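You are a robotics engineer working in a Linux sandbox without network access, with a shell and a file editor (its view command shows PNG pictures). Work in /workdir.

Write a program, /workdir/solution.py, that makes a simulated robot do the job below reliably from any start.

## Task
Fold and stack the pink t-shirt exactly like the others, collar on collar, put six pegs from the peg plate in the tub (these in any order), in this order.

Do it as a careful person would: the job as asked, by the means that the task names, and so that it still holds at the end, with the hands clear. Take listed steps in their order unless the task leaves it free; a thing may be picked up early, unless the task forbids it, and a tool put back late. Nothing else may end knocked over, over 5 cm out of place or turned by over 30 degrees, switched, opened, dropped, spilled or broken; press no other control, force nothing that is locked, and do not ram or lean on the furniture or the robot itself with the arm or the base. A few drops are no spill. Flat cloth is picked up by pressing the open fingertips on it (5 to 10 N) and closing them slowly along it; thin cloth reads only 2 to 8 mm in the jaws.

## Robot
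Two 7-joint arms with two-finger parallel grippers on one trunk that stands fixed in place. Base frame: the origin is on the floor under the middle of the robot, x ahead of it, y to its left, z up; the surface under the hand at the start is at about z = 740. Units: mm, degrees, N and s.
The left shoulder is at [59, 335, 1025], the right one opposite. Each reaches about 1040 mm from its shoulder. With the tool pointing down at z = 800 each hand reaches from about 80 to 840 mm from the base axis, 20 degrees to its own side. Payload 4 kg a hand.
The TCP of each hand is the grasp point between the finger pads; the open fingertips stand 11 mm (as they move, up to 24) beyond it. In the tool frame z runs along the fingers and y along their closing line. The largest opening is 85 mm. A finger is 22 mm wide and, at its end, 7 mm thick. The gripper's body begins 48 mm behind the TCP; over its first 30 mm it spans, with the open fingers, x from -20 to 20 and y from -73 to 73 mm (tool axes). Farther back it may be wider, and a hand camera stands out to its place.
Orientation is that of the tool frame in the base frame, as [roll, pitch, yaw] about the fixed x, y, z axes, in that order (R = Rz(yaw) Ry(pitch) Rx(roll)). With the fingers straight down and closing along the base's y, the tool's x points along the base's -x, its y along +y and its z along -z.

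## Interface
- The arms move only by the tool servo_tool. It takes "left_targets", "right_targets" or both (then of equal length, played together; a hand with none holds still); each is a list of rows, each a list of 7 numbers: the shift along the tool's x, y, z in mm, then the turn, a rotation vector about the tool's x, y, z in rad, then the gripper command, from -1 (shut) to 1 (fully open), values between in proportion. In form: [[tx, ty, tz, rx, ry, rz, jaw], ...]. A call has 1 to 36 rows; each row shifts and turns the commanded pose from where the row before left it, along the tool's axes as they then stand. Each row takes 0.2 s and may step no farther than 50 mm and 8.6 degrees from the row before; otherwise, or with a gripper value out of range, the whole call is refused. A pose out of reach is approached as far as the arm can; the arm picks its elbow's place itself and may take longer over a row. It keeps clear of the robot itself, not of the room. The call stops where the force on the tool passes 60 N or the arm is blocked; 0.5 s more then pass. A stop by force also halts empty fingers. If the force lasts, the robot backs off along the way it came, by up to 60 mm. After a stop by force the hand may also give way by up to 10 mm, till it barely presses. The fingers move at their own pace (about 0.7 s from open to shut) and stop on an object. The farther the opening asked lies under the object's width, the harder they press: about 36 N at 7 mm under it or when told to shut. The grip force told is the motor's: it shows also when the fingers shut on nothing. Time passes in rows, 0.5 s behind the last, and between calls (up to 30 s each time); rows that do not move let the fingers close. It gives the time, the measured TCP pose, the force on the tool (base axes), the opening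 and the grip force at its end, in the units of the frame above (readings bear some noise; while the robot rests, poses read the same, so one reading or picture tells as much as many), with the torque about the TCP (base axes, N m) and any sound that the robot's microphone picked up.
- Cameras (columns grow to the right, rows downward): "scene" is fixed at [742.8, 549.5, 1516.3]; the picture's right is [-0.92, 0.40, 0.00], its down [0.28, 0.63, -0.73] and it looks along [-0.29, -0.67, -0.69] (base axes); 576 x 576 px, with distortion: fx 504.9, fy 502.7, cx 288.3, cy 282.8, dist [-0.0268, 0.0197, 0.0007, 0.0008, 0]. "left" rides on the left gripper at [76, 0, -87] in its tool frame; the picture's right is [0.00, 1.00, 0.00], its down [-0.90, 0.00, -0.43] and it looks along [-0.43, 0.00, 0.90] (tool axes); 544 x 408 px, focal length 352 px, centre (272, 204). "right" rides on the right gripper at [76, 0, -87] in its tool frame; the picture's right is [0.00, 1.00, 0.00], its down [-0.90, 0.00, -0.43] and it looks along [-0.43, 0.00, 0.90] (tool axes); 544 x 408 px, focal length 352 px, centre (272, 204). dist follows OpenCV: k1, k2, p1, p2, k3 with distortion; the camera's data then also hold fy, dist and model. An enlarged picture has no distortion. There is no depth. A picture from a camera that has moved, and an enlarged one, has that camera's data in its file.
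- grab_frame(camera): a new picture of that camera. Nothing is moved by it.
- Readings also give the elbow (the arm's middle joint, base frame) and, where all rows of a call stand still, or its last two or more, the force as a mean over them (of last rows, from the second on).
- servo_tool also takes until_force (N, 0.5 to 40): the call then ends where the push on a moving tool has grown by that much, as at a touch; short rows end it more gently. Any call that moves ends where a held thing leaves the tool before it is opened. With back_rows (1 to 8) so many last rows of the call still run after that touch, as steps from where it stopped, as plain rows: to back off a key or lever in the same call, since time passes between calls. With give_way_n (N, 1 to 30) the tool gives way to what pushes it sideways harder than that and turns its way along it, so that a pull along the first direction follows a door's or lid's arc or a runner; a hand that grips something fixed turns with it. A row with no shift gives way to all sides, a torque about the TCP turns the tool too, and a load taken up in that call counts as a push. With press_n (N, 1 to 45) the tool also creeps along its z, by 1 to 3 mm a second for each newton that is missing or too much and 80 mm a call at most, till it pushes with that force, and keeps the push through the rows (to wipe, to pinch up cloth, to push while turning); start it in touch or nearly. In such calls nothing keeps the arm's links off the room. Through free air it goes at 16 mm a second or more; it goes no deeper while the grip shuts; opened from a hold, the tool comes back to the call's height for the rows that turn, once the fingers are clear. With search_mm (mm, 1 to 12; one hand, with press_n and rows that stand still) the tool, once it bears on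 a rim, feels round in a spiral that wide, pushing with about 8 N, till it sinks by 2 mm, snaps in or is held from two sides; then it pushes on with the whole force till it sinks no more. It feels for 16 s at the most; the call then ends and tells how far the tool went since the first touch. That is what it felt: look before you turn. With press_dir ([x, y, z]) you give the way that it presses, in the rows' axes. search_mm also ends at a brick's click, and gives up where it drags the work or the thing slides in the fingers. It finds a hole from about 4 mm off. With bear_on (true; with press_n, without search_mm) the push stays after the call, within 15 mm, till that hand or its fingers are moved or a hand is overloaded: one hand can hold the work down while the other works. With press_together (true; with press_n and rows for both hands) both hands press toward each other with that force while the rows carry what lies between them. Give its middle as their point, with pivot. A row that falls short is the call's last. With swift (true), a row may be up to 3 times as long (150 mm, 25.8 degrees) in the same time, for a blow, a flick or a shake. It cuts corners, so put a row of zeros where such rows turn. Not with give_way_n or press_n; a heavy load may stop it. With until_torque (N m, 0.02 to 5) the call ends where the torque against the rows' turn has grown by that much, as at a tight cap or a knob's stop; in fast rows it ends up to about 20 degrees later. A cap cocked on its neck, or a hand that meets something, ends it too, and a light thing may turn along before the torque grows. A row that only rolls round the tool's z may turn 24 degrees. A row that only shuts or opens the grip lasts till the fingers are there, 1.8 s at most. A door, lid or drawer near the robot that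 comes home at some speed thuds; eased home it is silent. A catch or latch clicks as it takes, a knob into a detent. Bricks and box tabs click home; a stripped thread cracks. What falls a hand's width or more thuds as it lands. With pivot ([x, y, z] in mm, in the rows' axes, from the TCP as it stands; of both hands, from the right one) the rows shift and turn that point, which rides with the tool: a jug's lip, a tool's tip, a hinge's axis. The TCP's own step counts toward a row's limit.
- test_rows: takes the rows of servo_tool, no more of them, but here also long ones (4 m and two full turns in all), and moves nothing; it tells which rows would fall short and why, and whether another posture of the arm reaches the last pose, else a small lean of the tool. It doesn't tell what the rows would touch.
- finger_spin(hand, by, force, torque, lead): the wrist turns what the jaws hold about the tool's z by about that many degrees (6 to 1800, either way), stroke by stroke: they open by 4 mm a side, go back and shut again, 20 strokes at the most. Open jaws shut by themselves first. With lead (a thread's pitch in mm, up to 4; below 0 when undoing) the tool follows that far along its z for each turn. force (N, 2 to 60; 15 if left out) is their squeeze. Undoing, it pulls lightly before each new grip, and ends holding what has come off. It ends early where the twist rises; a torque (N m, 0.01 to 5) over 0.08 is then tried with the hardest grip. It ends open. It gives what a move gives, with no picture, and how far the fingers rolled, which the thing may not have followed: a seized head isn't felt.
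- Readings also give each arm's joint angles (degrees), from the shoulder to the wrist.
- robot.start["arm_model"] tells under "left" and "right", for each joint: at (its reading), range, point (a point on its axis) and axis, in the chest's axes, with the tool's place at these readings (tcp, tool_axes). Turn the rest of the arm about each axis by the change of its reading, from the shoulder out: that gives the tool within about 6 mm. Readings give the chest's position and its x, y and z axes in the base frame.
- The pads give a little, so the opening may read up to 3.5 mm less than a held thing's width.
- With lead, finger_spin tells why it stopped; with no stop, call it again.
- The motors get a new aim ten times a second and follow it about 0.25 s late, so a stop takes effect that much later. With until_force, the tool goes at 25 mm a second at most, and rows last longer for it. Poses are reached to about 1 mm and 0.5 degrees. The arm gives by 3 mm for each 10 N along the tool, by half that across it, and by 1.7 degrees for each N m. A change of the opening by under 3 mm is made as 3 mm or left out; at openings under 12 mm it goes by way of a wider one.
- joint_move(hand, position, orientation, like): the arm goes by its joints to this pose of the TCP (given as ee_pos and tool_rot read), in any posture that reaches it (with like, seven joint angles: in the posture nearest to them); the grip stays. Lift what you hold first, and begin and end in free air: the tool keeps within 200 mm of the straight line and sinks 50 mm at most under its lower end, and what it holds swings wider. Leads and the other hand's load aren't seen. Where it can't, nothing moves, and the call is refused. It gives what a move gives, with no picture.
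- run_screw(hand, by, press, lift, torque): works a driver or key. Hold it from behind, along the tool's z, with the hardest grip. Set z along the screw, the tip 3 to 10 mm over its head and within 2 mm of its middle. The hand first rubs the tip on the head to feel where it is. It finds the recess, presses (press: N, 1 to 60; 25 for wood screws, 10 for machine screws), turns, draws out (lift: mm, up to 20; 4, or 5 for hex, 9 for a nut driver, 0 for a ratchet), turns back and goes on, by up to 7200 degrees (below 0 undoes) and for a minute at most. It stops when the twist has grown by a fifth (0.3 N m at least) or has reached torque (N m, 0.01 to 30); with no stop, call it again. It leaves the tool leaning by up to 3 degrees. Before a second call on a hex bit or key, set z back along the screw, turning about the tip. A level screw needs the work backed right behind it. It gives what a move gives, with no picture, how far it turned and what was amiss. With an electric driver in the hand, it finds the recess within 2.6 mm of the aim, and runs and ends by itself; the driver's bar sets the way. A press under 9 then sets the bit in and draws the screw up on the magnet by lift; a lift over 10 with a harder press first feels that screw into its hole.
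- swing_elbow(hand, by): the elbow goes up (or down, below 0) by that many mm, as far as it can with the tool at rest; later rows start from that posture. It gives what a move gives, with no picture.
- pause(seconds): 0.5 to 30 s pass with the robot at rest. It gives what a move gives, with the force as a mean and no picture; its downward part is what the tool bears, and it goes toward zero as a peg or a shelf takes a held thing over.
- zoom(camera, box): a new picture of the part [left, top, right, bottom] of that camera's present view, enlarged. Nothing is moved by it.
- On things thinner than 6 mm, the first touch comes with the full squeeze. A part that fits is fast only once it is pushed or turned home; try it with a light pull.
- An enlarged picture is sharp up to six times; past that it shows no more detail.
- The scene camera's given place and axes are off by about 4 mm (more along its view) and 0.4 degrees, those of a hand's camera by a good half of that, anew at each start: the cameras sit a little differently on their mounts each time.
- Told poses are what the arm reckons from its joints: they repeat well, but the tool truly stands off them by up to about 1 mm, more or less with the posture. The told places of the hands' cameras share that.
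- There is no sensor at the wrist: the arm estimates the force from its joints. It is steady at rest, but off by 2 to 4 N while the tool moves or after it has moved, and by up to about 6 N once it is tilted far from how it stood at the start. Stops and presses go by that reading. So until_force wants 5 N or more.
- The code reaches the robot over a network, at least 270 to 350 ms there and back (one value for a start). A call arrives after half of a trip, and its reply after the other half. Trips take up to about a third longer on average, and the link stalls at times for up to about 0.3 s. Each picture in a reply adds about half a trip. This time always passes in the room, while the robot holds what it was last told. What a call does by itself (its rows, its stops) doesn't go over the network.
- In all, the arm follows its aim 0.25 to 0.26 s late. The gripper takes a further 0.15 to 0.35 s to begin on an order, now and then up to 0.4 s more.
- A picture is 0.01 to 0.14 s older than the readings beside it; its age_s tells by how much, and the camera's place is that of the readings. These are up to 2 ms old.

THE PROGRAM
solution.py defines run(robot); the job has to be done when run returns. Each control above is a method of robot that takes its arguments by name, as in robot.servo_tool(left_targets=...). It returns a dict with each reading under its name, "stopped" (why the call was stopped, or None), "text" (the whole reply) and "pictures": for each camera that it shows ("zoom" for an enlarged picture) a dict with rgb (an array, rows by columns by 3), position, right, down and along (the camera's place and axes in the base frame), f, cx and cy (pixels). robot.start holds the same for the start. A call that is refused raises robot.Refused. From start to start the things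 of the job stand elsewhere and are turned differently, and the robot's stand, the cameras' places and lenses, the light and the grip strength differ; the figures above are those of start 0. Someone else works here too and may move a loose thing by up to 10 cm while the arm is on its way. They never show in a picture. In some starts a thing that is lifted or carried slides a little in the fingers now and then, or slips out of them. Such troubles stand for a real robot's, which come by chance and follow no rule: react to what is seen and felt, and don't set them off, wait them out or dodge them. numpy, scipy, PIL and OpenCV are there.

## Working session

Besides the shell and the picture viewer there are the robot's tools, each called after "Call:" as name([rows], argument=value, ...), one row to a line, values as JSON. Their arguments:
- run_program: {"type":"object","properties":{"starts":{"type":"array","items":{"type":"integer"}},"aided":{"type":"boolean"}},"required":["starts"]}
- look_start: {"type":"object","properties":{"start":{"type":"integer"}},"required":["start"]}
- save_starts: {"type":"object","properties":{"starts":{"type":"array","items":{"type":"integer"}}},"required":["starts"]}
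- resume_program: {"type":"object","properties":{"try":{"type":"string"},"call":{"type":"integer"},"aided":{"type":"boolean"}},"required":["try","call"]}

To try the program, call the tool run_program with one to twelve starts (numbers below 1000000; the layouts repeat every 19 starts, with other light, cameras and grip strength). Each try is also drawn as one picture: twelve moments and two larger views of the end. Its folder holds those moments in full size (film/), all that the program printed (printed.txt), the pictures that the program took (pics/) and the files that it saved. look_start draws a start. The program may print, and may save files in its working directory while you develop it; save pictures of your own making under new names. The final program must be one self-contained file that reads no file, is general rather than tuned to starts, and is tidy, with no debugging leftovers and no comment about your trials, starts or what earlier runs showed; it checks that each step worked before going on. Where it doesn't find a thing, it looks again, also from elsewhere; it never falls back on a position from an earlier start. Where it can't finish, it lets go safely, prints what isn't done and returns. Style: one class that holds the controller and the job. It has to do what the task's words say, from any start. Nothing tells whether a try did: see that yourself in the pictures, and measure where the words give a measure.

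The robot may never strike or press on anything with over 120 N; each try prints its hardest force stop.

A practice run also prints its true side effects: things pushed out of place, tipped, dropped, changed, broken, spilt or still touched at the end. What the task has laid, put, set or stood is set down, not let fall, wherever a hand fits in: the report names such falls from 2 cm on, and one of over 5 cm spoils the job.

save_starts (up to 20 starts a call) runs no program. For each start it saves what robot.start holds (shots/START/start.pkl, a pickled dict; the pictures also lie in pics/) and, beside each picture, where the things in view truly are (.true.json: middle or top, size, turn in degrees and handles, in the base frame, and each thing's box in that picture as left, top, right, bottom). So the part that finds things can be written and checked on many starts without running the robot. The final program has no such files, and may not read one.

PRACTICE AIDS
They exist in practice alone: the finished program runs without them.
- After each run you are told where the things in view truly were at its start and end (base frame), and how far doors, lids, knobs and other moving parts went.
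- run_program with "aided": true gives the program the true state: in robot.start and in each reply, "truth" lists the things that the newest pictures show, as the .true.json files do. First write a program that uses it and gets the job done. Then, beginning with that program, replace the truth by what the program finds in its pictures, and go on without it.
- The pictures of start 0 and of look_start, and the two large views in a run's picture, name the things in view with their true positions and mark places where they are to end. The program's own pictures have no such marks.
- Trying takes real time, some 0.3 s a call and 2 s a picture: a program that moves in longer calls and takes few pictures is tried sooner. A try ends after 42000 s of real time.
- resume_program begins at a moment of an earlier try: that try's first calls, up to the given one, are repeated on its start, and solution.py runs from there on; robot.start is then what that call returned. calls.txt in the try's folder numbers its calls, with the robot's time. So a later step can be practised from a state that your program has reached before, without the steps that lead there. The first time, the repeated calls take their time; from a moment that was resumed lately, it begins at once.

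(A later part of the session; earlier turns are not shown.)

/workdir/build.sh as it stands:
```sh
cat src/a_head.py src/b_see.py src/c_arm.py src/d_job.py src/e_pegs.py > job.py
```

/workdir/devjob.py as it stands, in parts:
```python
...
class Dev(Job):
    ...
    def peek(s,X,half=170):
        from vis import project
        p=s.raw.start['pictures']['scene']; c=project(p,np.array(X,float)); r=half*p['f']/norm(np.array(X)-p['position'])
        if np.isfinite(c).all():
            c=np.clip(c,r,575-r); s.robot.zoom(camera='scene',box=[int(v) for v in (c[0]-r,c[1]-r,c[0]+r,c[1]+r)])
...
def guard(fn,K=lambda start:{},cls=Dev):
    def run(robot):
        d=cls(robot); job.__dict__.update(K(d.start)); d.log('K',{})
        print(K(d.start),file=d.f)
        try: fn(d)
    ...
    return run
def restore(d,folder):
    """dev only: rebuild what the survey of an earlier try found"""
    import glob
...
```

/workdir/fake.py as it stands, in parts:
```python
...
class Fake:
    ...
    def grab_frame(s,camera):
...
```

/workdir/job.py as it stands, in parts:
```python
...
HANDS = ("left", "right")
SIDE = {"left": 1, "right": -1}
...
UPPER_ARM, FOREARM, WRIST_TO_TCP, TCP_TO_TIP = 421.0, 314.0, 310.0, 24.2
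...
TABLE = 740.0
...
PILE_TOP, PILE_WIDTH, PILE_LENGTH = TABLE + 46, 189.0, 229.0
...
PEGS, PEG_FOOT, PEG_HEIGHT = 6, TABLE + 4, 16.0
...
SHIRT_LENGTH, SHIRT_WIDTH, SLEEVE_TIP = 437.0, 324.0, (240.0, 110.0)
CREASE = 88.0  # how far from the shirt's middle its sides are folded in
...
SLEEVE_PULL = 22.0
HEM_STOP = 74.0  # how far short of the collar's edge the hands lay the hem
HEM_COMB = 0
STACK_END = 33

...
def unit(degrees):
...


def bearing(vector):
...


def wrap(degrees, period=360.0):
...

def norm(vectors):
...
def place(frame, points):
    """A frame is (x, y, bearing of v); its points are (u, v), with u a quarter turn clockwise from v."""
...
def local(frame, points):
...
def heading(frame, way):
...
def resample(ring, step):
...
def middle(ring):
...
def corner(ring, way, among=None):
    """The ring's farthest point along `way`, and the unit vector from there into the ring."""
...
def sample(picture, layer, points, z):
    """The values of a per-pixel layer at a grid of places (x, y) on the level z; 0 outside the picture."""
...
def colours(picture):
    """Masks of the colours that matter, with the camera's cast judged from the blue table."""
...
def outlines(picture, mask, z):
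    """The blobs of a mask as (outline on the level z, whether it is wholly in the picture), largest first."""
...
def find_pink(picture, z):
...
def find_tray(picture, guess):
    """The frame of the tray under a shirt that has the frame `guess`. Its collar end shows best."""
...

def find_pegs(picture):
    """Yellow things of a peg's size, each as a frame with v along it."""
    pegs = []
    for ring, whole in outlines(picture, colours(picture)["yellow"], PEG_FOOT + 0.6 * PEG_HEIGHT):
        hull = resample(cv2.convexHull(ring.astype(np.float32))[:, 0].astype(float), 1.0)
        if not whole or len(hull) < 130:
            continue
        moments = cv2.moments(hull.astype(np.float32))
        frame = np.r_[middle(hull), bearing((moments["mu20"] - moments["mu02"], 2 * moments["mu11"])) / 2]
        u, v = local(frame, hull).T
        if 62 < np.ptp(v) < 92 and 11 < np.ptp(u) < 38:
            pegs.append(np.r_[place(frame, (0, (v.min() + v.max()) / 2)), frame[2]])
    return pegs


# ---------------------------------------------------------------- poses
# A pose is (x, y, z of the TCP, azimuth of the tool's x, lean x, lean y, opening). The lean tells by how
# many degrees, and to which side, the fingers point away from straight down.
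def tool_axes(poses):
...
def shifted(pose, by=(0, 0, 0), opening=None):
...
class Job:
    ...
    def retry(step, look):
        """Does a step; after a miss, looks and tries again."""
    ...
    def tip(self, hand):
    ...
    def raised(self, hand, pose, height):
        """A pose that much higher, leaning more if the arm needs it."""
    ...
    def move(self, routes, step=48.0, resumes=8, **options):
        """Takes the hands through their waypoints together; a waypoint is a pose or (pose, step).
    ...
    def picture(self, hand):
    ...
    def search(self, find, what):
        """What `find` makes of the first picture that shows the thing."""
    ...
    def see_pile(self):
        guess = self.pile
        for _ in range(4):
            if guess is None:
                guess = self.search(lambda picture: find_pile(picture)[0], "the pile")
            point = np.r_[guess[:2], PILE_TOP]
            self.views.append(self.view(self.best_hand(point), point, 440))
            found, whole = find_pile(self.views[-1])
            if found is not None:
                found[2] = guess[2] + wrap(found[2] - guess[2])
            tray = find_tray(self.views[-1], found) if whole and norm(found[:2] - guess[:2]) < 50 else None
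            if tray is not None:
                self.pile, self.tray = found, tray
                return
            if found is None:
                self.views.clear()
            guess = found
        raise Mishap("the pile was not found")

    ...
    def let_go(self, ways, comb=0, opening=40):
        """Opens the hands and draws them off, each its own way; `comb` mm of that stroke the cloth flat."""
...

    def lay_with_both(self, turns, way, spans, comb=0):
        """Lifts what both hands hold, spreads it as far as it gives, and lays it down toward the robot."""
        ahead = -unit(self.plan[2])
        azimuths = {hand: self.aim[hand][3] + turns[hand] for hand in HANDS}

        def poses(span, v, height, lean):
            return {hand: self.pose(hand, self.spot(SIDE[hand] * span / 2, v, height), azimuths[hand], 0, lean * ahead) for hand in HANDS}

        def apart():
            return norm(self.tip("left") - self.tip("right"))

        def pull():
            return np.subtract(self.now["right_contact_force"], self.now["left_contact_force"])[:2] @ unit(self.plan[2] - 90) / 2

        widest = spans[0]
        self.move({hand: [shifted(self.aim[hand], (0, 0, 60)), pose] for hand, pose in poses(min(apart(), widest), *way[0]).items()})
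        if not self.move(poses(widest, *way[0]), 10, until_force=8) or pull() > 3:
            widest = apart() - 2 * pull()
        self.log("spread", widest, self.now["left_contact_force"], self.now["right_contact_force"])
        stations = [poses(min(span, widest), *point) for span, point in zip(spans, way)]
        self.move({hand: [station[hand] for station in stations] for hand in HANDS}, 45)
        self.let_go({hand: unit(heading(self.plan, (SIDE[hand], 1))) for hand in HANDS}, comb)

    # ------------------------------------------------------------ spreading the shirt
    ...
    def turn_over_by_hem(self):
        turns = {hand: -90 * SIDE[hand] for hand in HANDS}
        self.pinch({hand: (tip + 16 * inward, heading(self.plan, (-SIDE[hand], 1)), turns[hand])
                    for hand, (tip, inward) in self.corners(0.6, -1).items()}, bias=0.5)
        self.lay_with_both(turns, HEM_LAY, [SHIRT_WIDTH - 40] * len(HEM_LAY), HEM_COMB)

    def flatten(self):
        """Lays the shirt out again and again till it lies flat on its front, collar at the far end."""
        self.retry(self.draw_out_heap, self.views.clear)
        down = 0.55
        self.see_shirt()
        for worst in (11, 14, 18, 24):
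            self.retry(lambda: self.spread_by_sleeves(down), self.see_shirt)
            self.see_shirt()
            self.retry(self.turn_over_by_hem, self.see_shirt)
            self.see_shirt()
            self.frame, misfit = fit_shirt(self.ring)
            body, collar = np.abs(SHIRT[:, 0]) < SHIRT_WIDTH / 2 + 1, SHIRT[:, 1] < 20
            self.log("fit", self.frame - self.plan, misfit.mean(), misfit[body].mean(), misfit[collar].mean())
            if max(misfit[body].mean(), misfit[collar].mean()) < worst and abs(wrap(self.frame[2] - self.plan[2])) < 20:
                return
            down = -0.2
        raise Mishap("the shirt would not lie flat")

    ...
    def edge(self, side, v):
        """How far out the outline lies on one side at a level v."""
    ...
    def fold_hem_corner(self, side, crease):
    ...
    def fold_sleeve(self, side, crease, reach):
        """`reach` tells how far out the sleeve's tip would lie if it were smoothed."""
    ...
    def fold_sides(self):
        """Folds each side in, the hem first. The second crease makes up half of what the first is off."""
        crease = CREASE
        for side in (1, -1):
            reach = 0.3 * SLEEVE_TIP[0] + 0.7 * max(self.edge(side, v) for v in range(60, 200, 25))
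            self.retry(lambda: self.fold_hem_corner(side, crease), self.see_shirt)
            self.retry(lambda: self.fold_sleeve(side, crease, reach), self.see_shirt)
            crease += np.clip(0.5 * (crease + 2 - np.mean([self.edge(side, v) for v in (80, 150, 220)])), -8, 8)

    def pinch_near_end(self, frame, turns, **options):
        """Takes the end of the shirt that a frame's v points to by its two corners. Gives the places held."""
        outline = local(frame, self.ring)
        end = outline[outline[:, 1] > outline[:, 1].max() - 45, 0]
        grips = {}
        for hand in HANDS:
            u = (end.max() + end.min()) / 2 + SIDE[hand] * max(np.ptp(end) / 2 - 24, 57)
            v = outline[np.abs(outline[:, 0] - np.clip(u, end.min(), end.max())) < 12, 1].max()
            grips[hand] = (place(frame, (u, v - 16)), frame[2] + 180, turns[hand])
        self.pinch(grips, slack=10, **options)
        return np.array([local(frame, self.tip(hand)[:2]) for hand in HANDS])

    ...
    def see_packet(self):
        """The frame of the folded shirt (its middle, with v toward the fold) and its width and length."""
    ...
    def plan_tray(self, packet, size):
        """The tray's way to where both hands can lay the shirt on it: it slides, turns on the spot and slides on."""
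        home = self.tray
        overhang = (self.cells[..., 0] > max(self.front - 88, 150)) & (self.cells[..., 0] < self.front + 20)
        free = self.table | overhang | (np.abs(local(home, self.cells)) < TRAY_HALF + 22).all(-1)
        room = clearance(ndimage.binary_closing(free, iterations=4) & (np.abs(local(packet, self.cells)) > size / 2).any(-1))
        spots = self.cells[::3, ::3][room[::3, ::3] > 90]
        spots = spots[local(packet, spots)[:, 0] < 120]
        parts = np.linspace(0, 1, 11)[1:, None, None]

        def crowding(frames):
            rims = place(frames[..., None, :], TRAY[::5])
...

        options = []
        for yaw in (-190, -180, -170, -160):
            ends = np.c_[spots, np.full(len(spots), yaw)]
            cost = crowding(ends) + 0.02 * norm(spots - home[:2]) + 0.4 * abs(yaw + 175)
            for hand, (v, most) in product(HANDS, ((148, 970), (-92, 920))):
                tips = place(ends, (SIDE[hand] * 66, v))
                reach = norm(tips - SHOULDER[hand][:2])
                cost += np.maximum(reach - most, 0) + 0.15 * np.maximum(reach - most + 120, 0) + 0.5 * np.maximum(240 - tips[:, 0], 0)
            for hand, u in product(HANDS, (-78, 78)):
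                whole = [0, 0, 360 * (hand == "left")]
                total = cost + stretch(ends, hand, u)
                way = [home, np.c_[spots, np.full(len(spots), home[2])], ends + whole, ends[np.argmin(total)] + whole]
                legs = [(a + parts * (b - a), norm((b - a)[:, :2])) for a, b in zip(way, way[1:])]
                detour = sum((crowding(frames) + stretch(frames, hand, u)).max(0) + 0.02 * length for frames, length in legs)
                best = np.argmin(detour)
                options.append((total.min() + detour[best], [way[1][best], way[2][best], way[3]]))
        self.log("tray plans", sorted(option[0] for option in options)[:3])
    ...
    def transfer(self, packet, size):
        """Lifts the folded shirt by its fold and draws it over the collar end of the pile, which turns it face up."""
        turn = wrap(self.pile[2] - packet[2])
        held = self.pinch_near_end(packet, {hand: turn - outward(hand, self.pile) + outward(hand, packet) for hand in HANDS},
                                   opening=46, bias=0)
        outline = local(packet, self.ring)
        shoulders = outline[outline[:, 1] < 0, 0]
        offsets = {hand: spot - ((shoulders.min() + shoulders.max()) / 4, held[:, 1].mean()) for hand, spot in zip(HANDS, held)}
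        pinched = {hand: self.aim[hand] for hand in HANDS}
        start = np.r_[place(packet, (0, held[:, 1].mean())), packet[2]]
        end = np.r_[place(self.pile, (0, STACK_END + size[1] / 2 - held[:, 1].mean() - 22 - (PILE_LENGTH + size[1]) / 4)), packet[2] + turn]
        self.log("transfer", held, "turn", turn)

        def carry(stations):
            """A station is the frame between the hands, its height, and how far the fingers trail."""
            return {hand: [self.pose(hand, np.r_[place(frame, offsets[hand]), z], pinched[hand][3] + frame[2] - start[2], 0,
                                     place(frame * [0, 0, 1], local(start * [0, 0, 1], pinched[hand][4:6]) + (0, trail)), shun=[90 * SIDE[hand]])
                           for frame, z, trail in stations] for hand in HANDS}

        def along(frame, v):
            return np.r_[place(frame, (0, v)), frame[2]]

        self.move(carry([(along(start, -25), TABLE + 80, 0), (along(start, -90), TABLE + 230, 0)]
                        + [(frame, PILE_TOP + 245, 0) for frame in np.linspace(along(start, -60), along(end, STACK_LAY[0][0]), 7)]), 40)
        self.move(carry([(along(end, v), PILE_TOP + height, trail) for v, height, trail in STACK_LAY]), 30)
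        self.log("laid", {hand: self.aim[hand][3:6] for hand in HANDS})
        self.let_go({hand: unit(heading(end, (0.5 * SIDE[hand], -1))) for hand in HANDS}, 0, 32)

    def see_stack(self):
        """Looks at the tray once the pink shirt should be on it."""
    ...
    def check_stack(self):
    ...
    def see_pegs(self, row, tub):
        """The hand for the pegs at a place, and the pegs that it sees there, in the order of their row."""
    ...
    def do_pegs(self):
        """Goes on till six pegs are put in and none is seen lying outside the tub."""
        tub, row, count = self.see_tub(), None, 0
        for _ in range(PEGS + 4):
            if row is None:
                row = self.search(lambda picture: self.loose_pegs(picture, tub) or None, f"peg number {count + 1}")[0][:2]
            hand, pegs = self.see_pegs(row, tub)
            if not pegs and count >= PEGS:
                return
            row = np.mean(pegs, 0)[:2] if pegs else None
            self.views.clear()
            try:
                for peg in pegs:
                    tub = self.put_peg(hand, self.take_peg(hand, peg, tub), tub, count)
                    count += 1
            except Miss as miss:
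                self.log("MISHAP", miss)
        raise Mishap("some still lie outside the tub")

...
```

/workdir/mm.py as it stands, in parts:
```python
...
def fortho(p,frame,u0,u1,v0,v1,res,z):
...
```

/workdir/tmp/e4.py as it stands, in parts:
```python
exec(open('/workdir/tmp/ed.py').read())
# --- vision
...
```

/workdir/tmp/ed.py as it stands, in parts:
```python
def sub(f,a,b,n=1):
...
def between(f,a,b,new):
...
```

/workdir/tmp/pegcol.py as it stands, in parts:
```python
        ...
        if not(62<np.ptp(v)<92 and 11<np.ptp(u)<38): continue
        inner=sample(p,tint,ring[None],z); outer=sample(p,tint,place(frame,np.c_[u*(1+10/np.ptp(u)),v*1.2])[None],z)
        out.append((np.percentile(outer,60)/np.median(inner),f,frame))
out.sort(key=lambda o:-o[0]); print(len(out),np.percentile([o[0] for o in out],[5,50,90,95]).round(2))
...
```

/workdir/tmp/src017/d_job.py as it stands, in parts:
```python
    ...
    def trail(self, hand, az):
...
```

View /workdir/tmp/v.png

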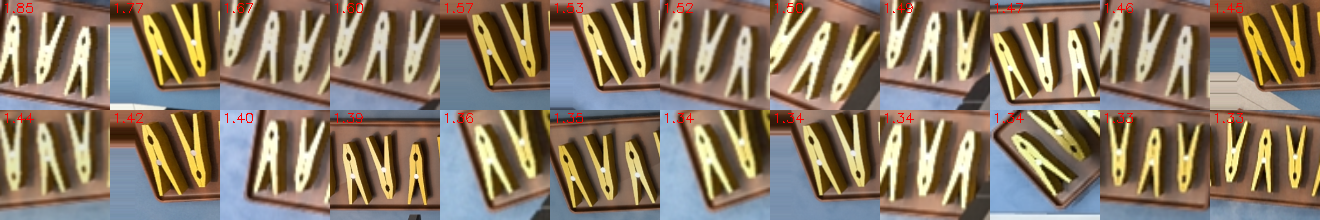

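```bash
cd /workdir; sed -i "s/inner=sample(p,tint,ring\[None\],z)/inner=sample(p,tint,place(frame,np.c_[u,v]*.6)[None],z)/; s/np.median(inner)/np.percentile(inner,75)/" tmp/pegcol.py; python3 tmp/pegcol.py
```

```text
1486 [0.22 0.29 0.41 0.46]
```

View /workdir/tmp/v.png

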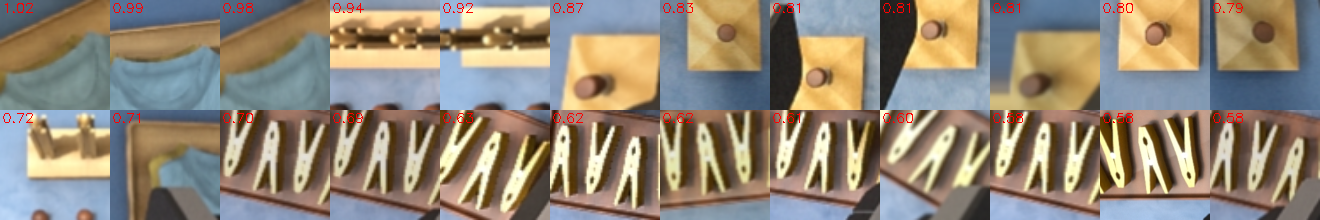

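```bash
cd /workdir; cat > tmp/hem.py <<'E'
import sys,glob,pickle,re; sys.path.insert(0,'/workdir')
from job import *
for r in sorted(glob.glob(f'runs/{sys.argv[1]}_*')):
    L=open(r+'/log.txt').read().split('\n'); pic=None
    for i,l in enumerate(L):
        m=re.search(r'PIC (\w+)',l)
        if m: pic=m[1]
        if l.startswith('> touch') and 'turn_over' in L[i+1]:
            d=pickle.load(open(f'{r}/{pic}.pkl','rb')); ring,_=find_pink(d['pic'],TABLE+6); plan=d['plan']
            leans=[[float(x) for x in g.split()] for g in re.findall(r'[lr]\[(.*?)\]',l)]
            j=i+1
            while 'pinch' in L[j+1]: j+=1
            P=[[float(x) for x in g.split()] for g in re.findall(r'\|[lr] (.*?) F',L[j])]; o=[]
            for h,p,le in zip(HANDS,P,leans):
                pose=np.r_[p,le,0]; tip=pose[:3]+TCP_TO_TIP*tool_axes(pose)[:,2]
                c,_=corner(ring,unit(heading(plan,(SIDE[h]*.6,-1)))); o.append((local(plan,c).round(),((local(plan,tip[:2])-local(plan,c))*(-SIDE[h],1)).round(),le))
            print(r[-3:],*o[0],'|',*o[1],l[-4:],[x for x in L[j:] if x.startswith('> spread')][0][9:13],[x for x in L[j:] if x.startswith('> fit')][0][6:22])
E
python3 tmp/hem.py 020
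```

```text
228 [105.  61.] [22. 12.] [-45.0, 17.0, -17.0] | [-204.  103.] [17. 16.] [-135.0, -0.0, -0.0] } 33 284  [8 8 -0.73] 5 4 
229 [140.  64.] [23. 15.] [-45.0, 11.0, -11.0] | [-174.   86.] [19. 16.] [-135.0, -0.0, -0.0] } 29 284  [2 -12 -2] 7 3 5
230 [141.  68.] [24. 12.] [-45.0, 11.0, -11.0] | [-171.   92.] [18. 18.] [-135.0, -0.0, -0.0] } 29 278  [-6 -0.24 -0.89]
232 [154.  71.] [17. 19.] [-37.0, 0.0, -0.0] | [-157.   62.] [20. 16.] [53.0, 0.0, 0.0] } 23 284  [-4 -0.75 -1.07]
233 [149.  71.] [19. 18.] [-45.0, 0.0, -0.0] | [-160.   69.] [16. 18.] [45.0, 0.0, 0.0] } 24 284  [-10 -4 -0.70] 5
234 [116.  77.] [32. 23.] [-33.0, 45.0, -29.0] | [-196.  100.] [20.  6.] [-143.0, 19.0, 14.0] } 87 271  [-36 14 4] 9 11 
235 [147.  67.] [18. 20.] [-41.0, 0.0, -0.0] | [-165.   82.] [19. 16.] [49.0, 0.0, 0.0] } 23 284  [-0.80 2 -0.14] 
238 [114.  83.] [18. 19.] [-37.0, 0.0, -0.0] | [-193.  116.] [17. 17.] [53.0, 0.0, 0.0] } 23 284  [-16 19 2] 6 6 6
239 [156.  76.] [54. 44.] [-29.0, 47.0, -26.0] | [-156.   50.] [21.  9.] [-139.0, 24.0, 21.0]  119 245  [-67 -5 2] 19 24
239 [132.  92.] [21. 18.] [-29.0, 47.0, -26.0] | [-178.   91.] [19. 28.] [-119.0, -0.0, -0.0] } 60 278  [-16 -10 -2] 10 
243 [150.  77.] [23. 13.] [-45.0, 11.0, -11.0] | [-158.   74.] [18. 17.] [-135.0, -0.0, -0.0] } 32 284  [6 4 -0.57] 5 6 
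253 [128.  78.] [32. 24.] [-37.0, 43.0, -32.0] | [-183.   81.] [22.  6.] [-147.0, 20.0, 13.0] } 88 272  [-9 -26 -1.07] 1
253 [164. 127.] [29. 17.] [-37.0, 29.0, -22.0] | [-140.   98.] [21. 12.] [-127.0, 14.0, 19.0] } 55 273  [-5 -5 -0.37] 6 
258 [97. 82.] [21. 19.] [-39.0, 42.0, -34.0] | [-204.  127.] [15. 20.] [-119.0, -4.0, -7.0] } 55 278  [-4 -23 -4] 9 7 
```

```bash
cd /workdir; PER=3 B='(-270,270,-40,500)' python3 mm.py 020 'see_shirt:2' 1.0 234 239 253; grep -E "turn_over" runs/020_start234/log.txt | cut -c1-200
```

```text
 42 1445 t113.2 se turn_over.pinch      |l 709 -337 845 F -1 -1 0 o40.0 J 50 -1 47 -55 |r 765 -626 850 F 0 1 0 o40.4 J -32 0 -23 -107 
 43 1457 t116.5 se turn_over.pinch      |l 709 -337 783 F -2 0 3 o40.0 J 52 5 48 -61 |r 764 -626 787 F 0 1 0 o40.4 J -32 0 -24 -104 
 44 1530 t119.7 se turn_over.pinch      |l 704 -348 765 F 1 -1 5 o4.4 J 53 8 47 -64 |r 761 -620 768 F 2 0 6 o2.8 J -32 -1 -24 -102 
 45 1672 t124.1 se turn_over.lay_with_  |l 804 -276 1215 F 2 1 0 o4.0 J 36 -24 63 46 |r 859 -545 1226 F -1 4 -1 o2.8 J -27 -16 -9 -31 
 46 1704 t125.5 se turn_over.lay_with_  |l 800 -270 1214 F 2 -4 1 o4.0 J 40 -14 70 35 |r 862 -552 1226 F -2 8 -2 o2.8 J -25 -14 -7 -32 
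 47 1855 t130.3 se turn_over.lay_with_  |l 400 -369 775 F 2 -3 3 o3.6 J 56 -36 41 44 |r 459 -639 775 F 0 5 4 o2.8 J -41 -4 4 -18 
 48 1932 t133.8 se turn_over.lay_with_.let_go |l 388 -362 830 F -3 1 2 o40.8 J 56 -37 40 44 |r 452 -650 833 F -2 -1 0 o39.6 J -42 -4 4 -17 
```

View /workdir/tmp/v.png

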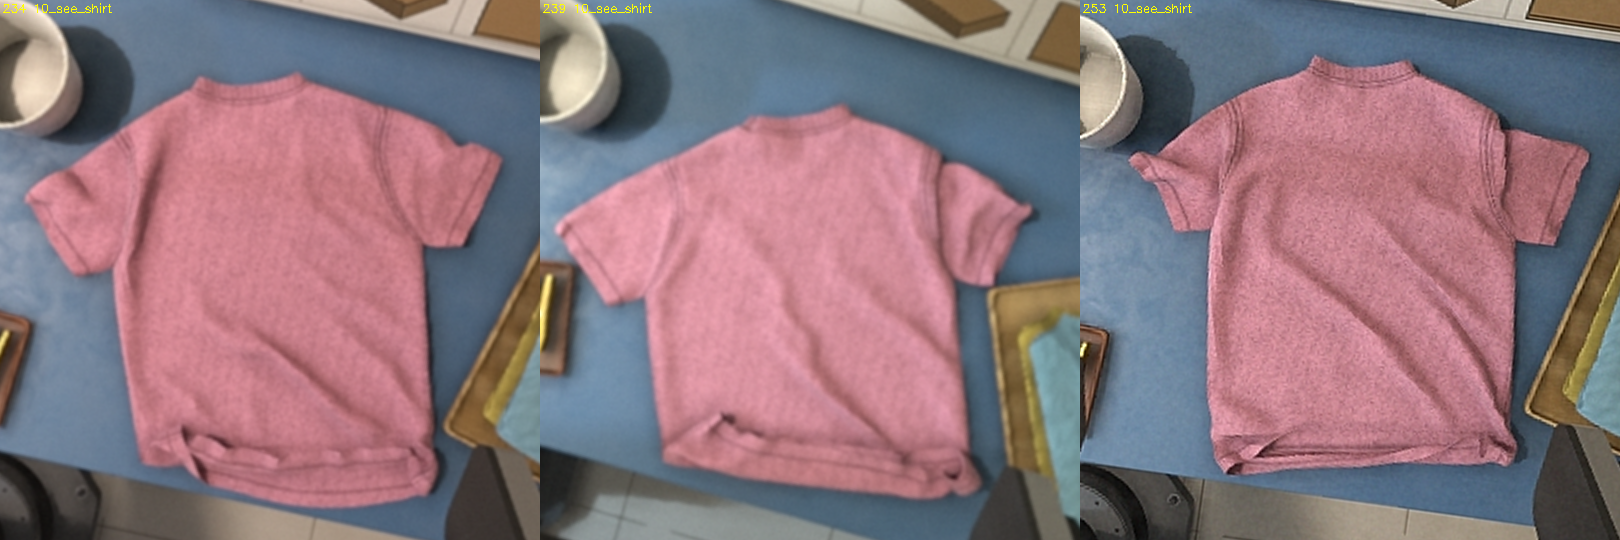

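```bash
cd /workdir; cp -r src tmp/src020; cat tmp/ed.py; python3 - <<'E'
exec(open('tmp/ed.py').read())
sub(A,"HEM_STOP = 74.0","HEM_STOP = 88.0")
sub(A,"HEM_COMB = 0\n","RELEASE = (24, 8, 14, 20)\n")
sub(D,", HEM_COMB)",")")
sub(D,"def lay_with_both(self, turns, way, spans, comb=0):","def lay_with_both(self, turns, way, spans):")
sub(D,"for hand in HANDS}, comb)\n","for hand in HANDS})\n")
sub(D,"""                found[2] = guess[2] + wrap(found[2] - guess[2])
""","""                found[2] = turned + wrap(found[2] - turned)
""")
sub(D,"""        guess = self.pile
""","""        guess, turned = self.pile, 0 if self.pile is None else self.pile[2]
""")
sub(D,"""            if max(misfit[body].mean(), misfit[collar].mean()) < worst and abs(wrap(self.frame[2] - self.plan[2])) < 20:
""","""            nearer, askew = local(self.plan, self.frame[:2])[1], abs(wrap(self.frame[2] - self.plan[2]))
            if max(misfit[body].mean(), misfit[collar].mean(), 0.45 * nearer) < worst and askew < 20:
""")
between(D,"        crease = CREASE\n","    def pinch_near_end",'''        crease = CREASE
        for side, climb in ((1, 0), (-1, 8)):
            reach = 0.3 * SLEEVE_TIP[0] + 0.7 * max(self.edge(side, v) for v in range(60, 200, 25)) + climb
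            self.retry(lambda: self.fold_hem_corner(side, crease), self.see_shirt)
            self.retry(lambda: self.fold_sleeve(side, crease, reach), self.see_shirt)
            if max(self.edge(side, v) for v in (370, 400, 420)) > crease + 25:
                self.retry(lambda: self.fold_hem_corner(side, crease), self.see_shirt)
            crease += np.clip(0.5 * (crease + 2 - np.mean([self.edge(side, v) for v in (80, 150, 220)])), -8, 8)

''')
sub(D,"max(self.front - 88, 150)","max(self.front - 110, 150)")
sub(D,"""                cost += np.maximum(reach - most, 0) + 0.15 * np.maximum(reach - most + 120, 0) + 0.5 * np.maximum(240 - tips[:, 0], 0)
""","""                cost += sum(weight * np.maximum(reach - most - over, 0) for over, weight in ((-120, 0.15), (0, 1), (25, 10)))
                cost += 0.5 * np.maximum(240 - tips[:, 0], 0)
""")
between(D,"        def carry(stations):","        def along(frame, v):",'''        def holding(hand, frame, z, trail):
            """The pose at a station: the frame between the hands, its height, and how far the fingers trail."""
            lean = place(frame * [0, 0, 1], local(start * [0, 0, 1], pinched[hand][4:6]) + (0, trail))
            pose = self.pose(hand, np.r_[place(frame, offsets[hand]), z], pinched[hand][3] + frame[2] - start[2], 0, lean, shun=[90 * SIDE[hand]])
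            return shifted(pose, (0, 0, 11 * abs(tool_axes(pose)[2, 0])))

        def carry(stations):
            return {hand: [holding(hand, *station) for station in stations] for hand in HANDS}

''')
sub(D,"""        self.let_go({hand: unit(heading(end, (0.5 * SIDE[hand], -1))) for hand in HANDS}, 0, 32)
""","""        self.leave_stack({hand: np.r_[unit(heading(end, (0.3 * SIDE[hand], -1))), 0] for hand in HANDS})

    def leave_stack(self, ways):
        opening, first, stroke, rise = RELEASE
        routes = {}
        for hand, way in ways.items():
            start = shifted(self.aim[hand], way * first, opening)
            end = shifted(start, way * stroke + (0, 0, rise))
            routes[hand] = [start, start, (end, 10), self.raised(hand, shifted(end, way * 6), 50)]
        with suppress(Mishap):
            self.move(routes, resumes=2)
""")
between(B,"def find_pegs(picture):","    return pegs",'''def find_pegs(picture):
    """Yellow things of a peg's size that stand out from what is round them, each as a frame with v along it."""
    _, green, blue = np.moveaxis(picture["rgb"] + 4.0, -1, 0)
    level, pegs = PEG_FOOT + 0.6 * PEG_HEIGHT, []
    for ring, whole in outlines(picture, colours(picture)["yellow"], level):
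        hull = resample(cv2.convexHull(ring.astype(np.float32))[:, 0].astype(float), 1.0)
        if not whole or len(hull) < 130:
            continue
        moments = cv2.moments(hull.astype(np.float32))
        frame = np.r_[middle(hull), bearing((moments["mu20"] - moments["mu02"], 2 * moments["mu11"])) / 2]
        shape = local(frame, hull)
        width, length = np.ptp(shape, axis=0)
        inside, around = (sample(picture, green - blue / 2, place(frame, shape * scale)[None], level) for scale in (0.6, (1 + 10 / width, 1.2)))
        vivid = np.percentile(sample(picture, green / blue, ring[None], level), 75) > 1.5
        if 62 < length < 92 and 11 < width < 38 and vivid and np.percentile(around, 60) < 0.66 * np.percentile(inside, 75):
            pegs.append(np.r_[place(frame, (0, shape[:, 1].min() + length / 2)), frame[2]])
''')
sub(E,"""            hand, pegs = self.see_pegs(row, tub)
""","""            hand, pegs = self.see_pegs(row, tub)
            pegs = [peg for peg in pegs if count < PEGS or norm(peg[:2] - row) < 200]
""")
E
sh build.sh; cat > tmp/pegchk.py <<'E'
import sys,glob,pickle,collections; sys.path.insert(0,'/workdir')
from job import *
C=collections.Counter()
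for r in sorted(glob.glob('runs/01[679]_*')+glob.glob('runs/020_*')):
    o=[]
    for f in sorted(glob.glob(r+'/p*peg*.pkl')):
        d=pickle.load(open(f,'rb'))
        if 'put_peg' in d['stage'] or 'see_tub' in d['stage']: continue
        o.append(('' if 'take_peg' in d['stage'] else 'N')+str(len(find_pegs(d['pic']))))
    if o: C[' '.join(o)]+=1
for k,v in C.items(): print(v,k)
E
python3 tmp/pegchk.py
```

```text
def sub(f,a,b,n=1):
    s=open(f).read(); assert s.count(a)>=1,(f,a)
    if n==1: assert s.count(a)==1,(f,a,s.count(a))
    open(f,'w').write(s.replace(a,b))
def between(f,a,b,new):
    s=open(f).read(); i=s.index(a); j=s.index(b,i) if b else len(s); open(f,'w').write(s[:i]+new+s[j:])
A,B,C,D,E=[f'/workdir/src/{x}.py' for x in ('a_head','b_see','c_arm','d_job','e_pegs')]
18 N6 5 5 4 3 2 1 N0
1 N6 4 N6 4 5 4 3 2 1 N0
7 N6 4 5 4 3 2 1 N0
1 N6 4 5 4 3 2 1 N0 0 N0
```

```bash
cd /workdir; cat >> devjob.py <<'E'
def restore_at(d,folder,name):
    restore(d,folder); L=pickle.load(open(f'/workdir/runs/{folder}/{name}.pkl','rb')); d.pile,d.frame=L['pile'],L['frame']; return L
E
cat > solution.py <<'E'
import sys; sys.path.insert(0,'/workdir'); from devjob import *
def look(d):
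    d.see_stack(); d.check_stack(); d.peek(np.r_[d.pile[:2],PILE_TOP],170)
def go(d):
    restore_at(d,'020_start243','p16_stack')
    d.tray=find_tray(pickle.load(open('/workdir/runs/020_start243/p15_stack.pkl','rb'))['pic'],d.pile)
    d.transfer(*d.see_packet()); look(d)
run=guard(go)
E
```

```text
(no output)
```

Call:
resume_program(try="020_start243", call=105, aided=true)

```text
start 243: the program ran to its end; ended at 330 s after 12 calls; force stops 0; side effects: clothes tray was pushed out of place; picture: runs/021_start243/film.png
truly, at the start (base frame, mm): pink t-shirt middle [903.0, 109.0, 772.0], its own corners (two of the hem, then the upper outer ends) [[981.0, 100.0, 741.0], [909.0, 104.0, 741.0], [870.0, 214.0, 741.0], [944.0, 24.0, 741.0]], the middle of its top edge [823.0, 144.0, 745.0], 21% lying open; peg middle [420.0, 173.0, 752.0], turned 41.0 degrees; peg middle [524.0, 62.0, 752.0], turned 46.0 degrees; peg middle [472.0, 117.0, 752.0], turned 43.0 degrees; peg middle [388.0, 195.0, 752.0], turned -137.0 degrees; peg middle [492.0, 84.0, 752.0], turned -140.0 degrees; peg middle [440.0, 139.0, 752.0], turned -133.0 degrees; grooved post middle [650.0, 415.0, 829.0], turned -90.0 degrees; top frame middle [450.0, 420.0, 745.0], turned -90.0 degrees; peg plate middle [456.0, 128.0, 745.0], turned 43.0 degrees; corner knob middle [570.0, 410.0, 752.0], turned -90.0 degrees; grooved post middle [650.0, 465.0, 829.0], turned -90.0 degrees; corner knob middle [570.0, 465.0, 752.0], turned -90.0 degrees; grooved post middle [650.0, 515.0, 829.0], turned -90.0 degrees; tub middle [690.0, 129.0, 778.0], turned -9.0 degrees; corner knob middle [570.0, 520.0, 752.0], turned -90.0 degrees
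truly, at the end (base frame, mm): pink t-shirt middle [498.0, -406.0, 799.0], its own corners (two of the hem, then the upper outer ends) [[405.0, -474.0, 795.0], [407.0, -384.0, 795.0], [499.0, -464.0, 802.0], [457.0, -368.0, 801.0]], the middle of its top edge [388.0, -427.0, 787.0], 26% lying open; peg middle [420.0, 173.0, 752.0], turned 41.0 degrees; peg middle [524.0, 62.0, 752.0], turned 46.0 degrees; peg middle [472.0, 117.0, 752.0], turned 43.0 degrees; peg middle [388.0, 195.0, 752.0], turned -137.0 degrees; peg middle [492.0, 84.0, 752.0], turned -140.0 degrees; peg middle [440.0, 139.0, 752.0], turned -133.0 degrees; folded blue t-shirt middle [458.0, -404.0, 775.0], turned 101.0 degrees; folded yellow t-shirt middle [448.0, -416.0, 754.0], turned 99.0 degrees; clothes tray middle [454.0, -409.0, 746.0], turned 100.0 degrees; grooved post middle [650.0, 415.0, 829.0], turned -90.0 degrees; peg plate middle [456.0, 128.0, 745.0], turned 43.0 degrees; top frame middle [450.0, 420.0, 745.0], turned -90.0 degrees; grooved post middle [650.0, 465.0, 829.0], turned -90.0 degrees; corner knob middle [570.0, 410.0, 752.0], turned -90.0 degrees
EXC
```

```bash
cd /workdir; cut -c1-200 runs/021_start243/log.txt
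```

```text
> K {}
{}
  1    5 t297.8 se see_packe.see_shirt.alone |l 432 297 1154 F 0 -1 -2 o85.1 J 4 -2 2 -7 |r 526 -204 1309 F 1 -1 -2 o85.1 J 34 20 3 -15 
  2    6 t298.8 se see_packe.see_shirt.alone |l 432 296 1152 F 0 0 -1 o85.1 J 4 -2 2 -7 |r 528 -204 1306 F 1 -1 -2 o85.1 J 34 20 2 -15 
  3 PIC p00_see_packet C 800 -237 752, 789 -167 746, 679 -256 749, 704 -163 754, 785 -196 742, 682 -200 753 top786 open0.26
> packet [702 -201 177] [191 216] in frame [-100 -0.65] [95 214]
> touch {l[-93 -0.74 -16] r[-93 0.37 8]} 27
  4   13 t303.8 se transfer.pinch_nea.pinch |l 616 -130 851 F 0 2 -1 o46.4 J 26 -25 9 54 |r 613 -268 847 F 0 0 -2 o46.0 J 19 30 -34 -72 
  5   28 t307.1 se transfer.pinch_nea.pinch |l 615 -129 786 F -1 2 -1 o46.4 J 26 -24 10 54 |r 612 -268 784 F 1 1 -1 o46.0 J 17 28 -36 -68 
  6  109 t311.7 se transfer.pinch_nea.pinch |l 618 -130 773 F -1 1 10 o9.1 J 26 -24 10 54 |r 618 -268 772 F 2 1 15 o9.1 J 17 27 -38 -67 
> transfer [[63 91] [-67 88]] turn 14
  7  198 t317.1 se transfer             |l 288 -370 1059 F -1 1 -2 o8.7 J 68 -15 13 2 |r 320 -508 1057 F 1 1 -2 o8.0 J -3 41 -8 -33 
  8  262 t320.6 se transfer             |l 536 -314 826 F -1 1 -2 o8.7 J 29 -40 -6 47 |r 573 -455 823 F 0 4 2 o8.0 J -1 33 -20 -55 
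> laid {l[-79 -15 -43] r[-79 -32 0.91]}
  9  300 t322.8 se transfer.leave_sta   |l 561 -300 896 F 0 3 -3 o23.6 J 27 -42 -7 47 |r 601 -458 892 F 1 1 -1 o23.9 J -2 33 -20 -56 
 10  305 t324.0 se see_stack.alone      |l 561 -300 922 F 0 2 -1 o23.6 J 24 -44 -9 49 |r 600 -459 920 F 0 1 -2 o23.9 J -1 33 -20 -55 
 11  311 t329.2 se see_stack.alone      |l 433 259 1152 F -1 0 0 o84.7 J 0 -13 3 -14 |r 397 -407 1113 F 1 0 0 o85.1 J 10 22 0 13 
 12 PIC p01_see_stack C 405 -474 795, 407 -384 795, 499 -464 802, 457 -368 801, 388 -427 787, 498 -406 799 top822 open0.26
> tray moved [0.26 -2 -0.45]
> stacked [464 -409 -169] [[8 16] [-4 -28]] fill 0.91
Traceback (most recent call last):
  File "/workdir/devjob.py", line 52, in run
    try: fn(d)
         ~~^^^
  File "solution.py", line 7, in go
    d.transfer(*d.see_packet()); look(d)
                                 ~~~~^^^
  File "solution.py", line 3, in look
    d.see_stack(); d.check_stack(); d.peek(np.r_[d.pile[:2],PILE_TOP],170)
                                    ~~~~~~^^^^^^^^^^^^^^^^^^^^^^^^^^^^^^^^
  File "/workdir/devjob.py", line 43, in peek
    p=s.raw.start['pictures']['scene']; c=project(p,np.array(X,float)); r=half*p['f']/norm(np.array(X)-p['position'])
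      ~~~~~~~~~~~~~~~~~~~~~~~^^^^^^^^^
KeyError: 'scene'
```

View /workdir/runs/021_start243/film.png

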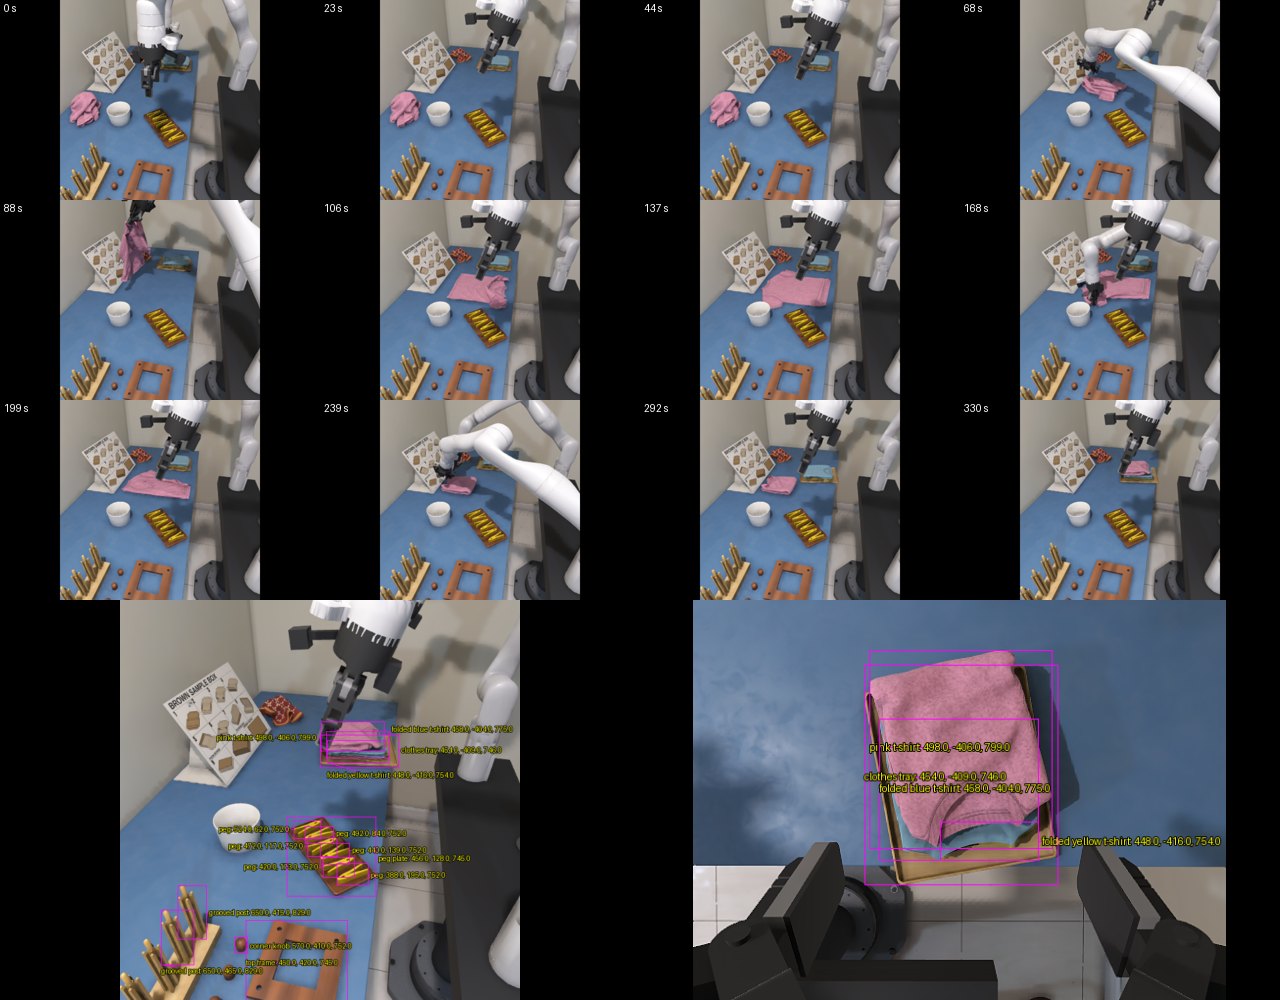

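```bash
cd /workdir; python3 - <<'E'
s=open('devjob.py').read()
s=s.replace("p=s.raw.start['pictures']['scene']; c=","p=s.raw.start['pictures'].get('scene') or s.raw.grab_frame(camera='scene')['pictures']['scene']; c=")
open('devjob.py','w').write(s)
E
cat > tmp/cmp.py <<'E'
# cmp.py folder[:k] ...: stack pictures (top view + scene zoom)
import sys,glob; sys.path.insert(0,'/workdir')
from mm import *
cols=[]; N=330
for r in sys.argv[1:]:
    r,_,k=r.partition(':'); k=int(k or 0); r=glob.glob(f'runs/{r}*')[0]
    D=[pickle.load(open(f,'rb')) for f in sorted(glob.glob(r+'/p*.pkl'))]
    st=[d for d in D if 'see_stack' in d['stage']]; pe=[d for d in D if d['pic']['f']>420]; d=st[k]
    im=fortho(d['pic'],d['pile']+[0,0,180],-165,165,-165,165,1,804); cv2.rectangle(im,(71,51),(259,279),(0,255,0),1); cv2.putText(im,r[5:]+f':{k}',(2,14),0,.5,(0,255,255),1)
    cols.append(np.vstack([im,cv2.resize(pe[min(k,len(pe)-1)]['pic']['rgb'][:,:,::-1],(N,N),interpolation=cv2.INTER_AREA) if pe else 0*im]))
cv2.imwrite('tmp/v.png',np.hstack(cols))
E
python3 tmp/cmp.py 020_start243 021
```

```text
(no output)
```

View /workdir/tmp/v.png

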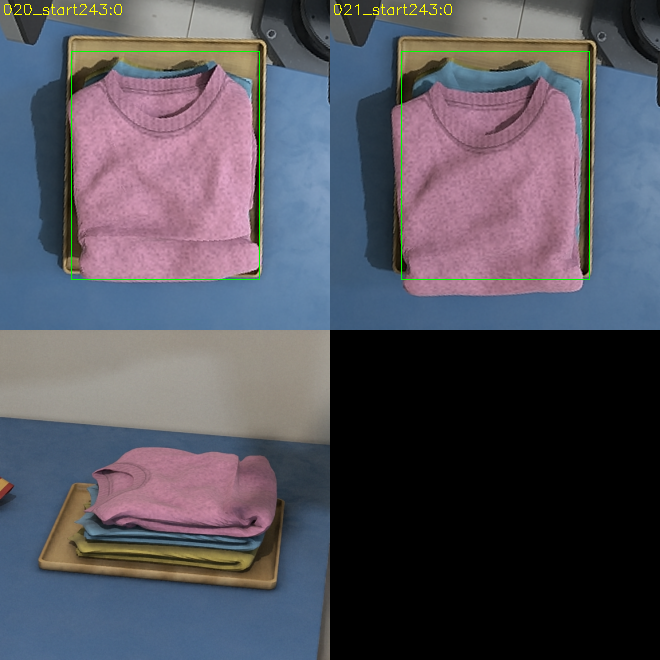

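```bash
cd /workdir; echo 0 > tmp/count; cat > solution.py <<'E'
import sys; sys.path.insert(0,'/workdir'); from devjob import *
V=[dict(RELEASE=(24,8,4,22),STACK_END=43),dict(RELEASE=(24,8,14,20),STACK_END=52)]
def K(s):
    n=int(open('/workdir/tmp/count').read()); open('/workdir/tmp/count','w').write(str(n+1)); return V[n]
def look(d):
    d.see_stack(); d.check_stack(); d.peek(np.r_[d.pile[:2],PILE_TOP],170)
def pat(d,u,v):
    p=np.r_[place(d.pile,(u,v)),PILE_TOP+55]; pose=d.pose('right',p,d.pile[2]+180,75)
    d.move({'right':[d.raised('right',pose,80),pose]}); d.move({'right':shifted(pose,(0,0,-62))},8,until_force=6); d.log('pat',d.tip('right')[2]-PILE_TOP); d.move({'right':shifted(pose,(0,0,30))})
def go(d):
    restore_at(d,'020_start243','p16_stack')
    d.tray=find_tray(pickle.load(open('/workdir/runs/020_start243/p15_stack.pkl','rb'))['pic'],d.pile)
    d.transfer(*d.see_packet()); look(d)
    if job.STACK_END>50:
        for v in (-80,-25,25): pat(d,0,v)
        look(d)
run=guard(go,K)
E
```

```text
(no output)
```

Call:
resume_program(try="020_start243", call=105, aided=true)

```text
start 243: the program ran to its end; ended at 332 s after 14 calls; force stops 0; side effects: clothes tray was pushed out of place; picture: runs/022_start243/film.png
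truly, at the start (base frame, mm): pink t-shirt middle [903.0, 109.0, 772.0], its own corners (two of the hem, then the upper outer ends) [[981.0, 100.0, 741.0], [909.0, 104.0, 741.0], [870.0, 214.0, 741.0], [944.0, 24.0, 741.0]], the middle of its top edge [823.0, 144.0, 745.0], 21% lying open; peg middle [420.0, 173.0, 752.0], turned 41.0 degrees; peg middle [524.0, 62.0, 752.0], turned 46.0 degrees; peg middle [472.0, 117.0, 752.0], turned 43.0 degrees; peg middle [388.0, 195.0, 752.0], turned -137.0 degrees; peg middle [492.0, 84.0, 752.0], turned -140.0 degrees; peg middle [440.0, 139.0, 752.0], turned -133.0 degrees; grooved post middle [650.0, 415.0, 829.0], turned -90.0 degrees; top frame middle [450.0, 420.0, 745.0], turned -90.0 degrees; peg plate middle [456.0, 128.0, 745.0], turned 43.0 degrees; corner knob middle [570.0, 410.0, 752.0], turned -90.0 degrees; grooved post middle [650.0, 465.0, 829.0], turned -90.0 degrees; corner knob middle [570.0, 465.0, 752.0], turned -90.0 degrees; grooved post middle [650.0, 515.0, 829.0], turned -90.0 degrees; tub middle [690.0, 129.0, 778.0], turned -9.0 degrees; corner knob middle [570.0, 520.0, 752.0], turned -90.0 degrees
truly, at the end (base frame, mm): pink t-shirt middle [484.0, -406.0, 800.0], its own corners (two of the hem, then the upper outer ends) [[397.0, -486.0, 803.0], [399.0, -379.0, 801.0], [485.0, -464.0, 803.0], [447.0, -370.0, 800.0]], the middle of its top edge [376.0, -429.0, 787.0], 27% lying open; peg middle [420.0, 173.0, 752.0], turned 41.0 degrees; tub top [690.0, 130.0, 744.0], turned -10.0 degrees; peg middle [524.0, 62.0, 752.0], turned 46.0 degrees; peg middle [472.0, 117.0, 752.0], turned 43.0 degrees; peg middle [388.0, 195.0, 752.0], turned -137.0 degrees; peg middle [492.0, 84.0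, 752.0], turned -140.0 degrees; peg middle [440.0, 139.0, 752.0], turned -133.0 degrees; folded blue t-shirt middle [458.0, -404.0, 775.0], turned 101.0 degrees; folded yellow t-shirt middle [448.0, -416.0, 754.0], turned 99.0 degrees; clothes tray middle [454.0, -409.0, 746.0], turned 100.0 degrees; grooved post middle [650.0, 415.0, 829.0], turned -90.0 degrees; peg plate middle [456.0, 128.0, 745.0], turned 43.0 degrees; top frame middle [450.0, 420.0, 745.0], turned -90.0 degrees; grooved post middle [650.0, 465.0, 829.0], turned -90.0 degrees; corner knob middle [570.0, 410.0, 752.0], turned -90.0 degrees
```

Call:
resume_program(try="020_start243", call=105, aided=true)

```text
start 243: the program crashed; ended at 295 s after 0 calls; force stops 0; side effects: clothes tray was pushed out of place; picture: runs/023_start243/film.png
truly, at the start (base frame, mm): pink t-shirt middle [903.0, 109.0, 772.0], its own corners (two of the hem, then the upper outer ends) [[981.0, 100.0, 741.0], [909.0, 104.0, 741.0], [870.0, 214.0, 741.0], [944.0, 24.0, 741.0]], the middle of its top edge [823.0, 144.0, 745.0], 21% lying open; peg middle [420.0, 173.0, 752.0], turned 41.0 degrees; peg middle [524.0, 62.0, 752.0], turned 46.0 degrees; peg middle [472.0, 117.0, 752.0], turned 43.0 degrees; peg middle [388.0, 195.0, 752.0], turned -137.0 degrees; peg middle [492.0, 84.0, 752.0], turned -140.0 degrees; peg middle [440.0, 139.0, 752.0], turned -133.0 degrees; grooved post middle [650.0, 415.0, 829.0], turned -90.0 degrees; top frame middle [450.0, 420.0, 745.0], turned -90.0 degrees; peg plate middle [456.0, 128.0, 745.0], turned 43.0 degrees; corner knob middle [570.0, 410.0, 752.0], turned -90.0 degrees; grooved post middle [650.0, 465.0, 829.0], turned -90.0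 degrees; corner knob middle [570.0, 465.0, 752.0], turned -90.0 degrees; grooved post middle [650.0, 515.0, 829.0], turned -90.0 degrees; tub middle [690.0, 129.0, 778.0], turned -9.0 degrees; corner knob middle [570.0, 520.0, 752.0], turned -90.0 degrees
truly, at the end (base frame, mm): pink t-shirt middle [682.0, -200.0, 753.0], its own corners (two of the hem, then the upper outer ends) [[800.0, -237.0, 752.0], [789.0, -167.0, 746.0], [679.0, -256.0, 749.0], [704.0, -163.0, 754.0]], the middle of its top edge [785.0, -196.0, 742.0], 26% lying open; peg middle [420.0, 173.0, 752.0], turned 41.0 degrees; tub top [690.0, 130.0, 744.0], turned -10.0 degrees; peg middle [524.0, 62.0, 752.0], turned 46.0 degrees; peg middle [472.0, 117.0, 752.0], turned 43.0 degrees; peg middle [388.0, 195.0, 752.0], turned -137.0 degrees; peg middle [492.0, 84.0, 752.0], turned -140.0 degrees; peg middle [440.0, 139.0, 752.0], turned -133.0 degrees; grooved post middle [650.0, 415.0, 829.0], turned -90.0 degrees; top frame middle [450.0, 420.0, 745.0], turned -90.0 degrees; grooved post middle [650.0, 465.0, 829.0], turned -90.0 degrees; corner knob middle [570.0, 410.0, 752.0], turned -90.0 degrees; peg plate middle [456.0, 128.0, 745.0], turned 43.0 degrees
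Traceback (most recent call last):
  File "/workdir/devjob.py", line 50, in run
    d=cls(robot); job.__dict__.update(K(d.start)); d.log('K',{})
                                      ~^^^^^^^^^
  File "solution.py", line 4, in K
    n=int(open('/workdir/tmp/count').read()); open('/workdir/tmp/count','w').write(str(n+1)); return V[n]
                                                                                                     ~^^^
IndexError: list index out of range
```

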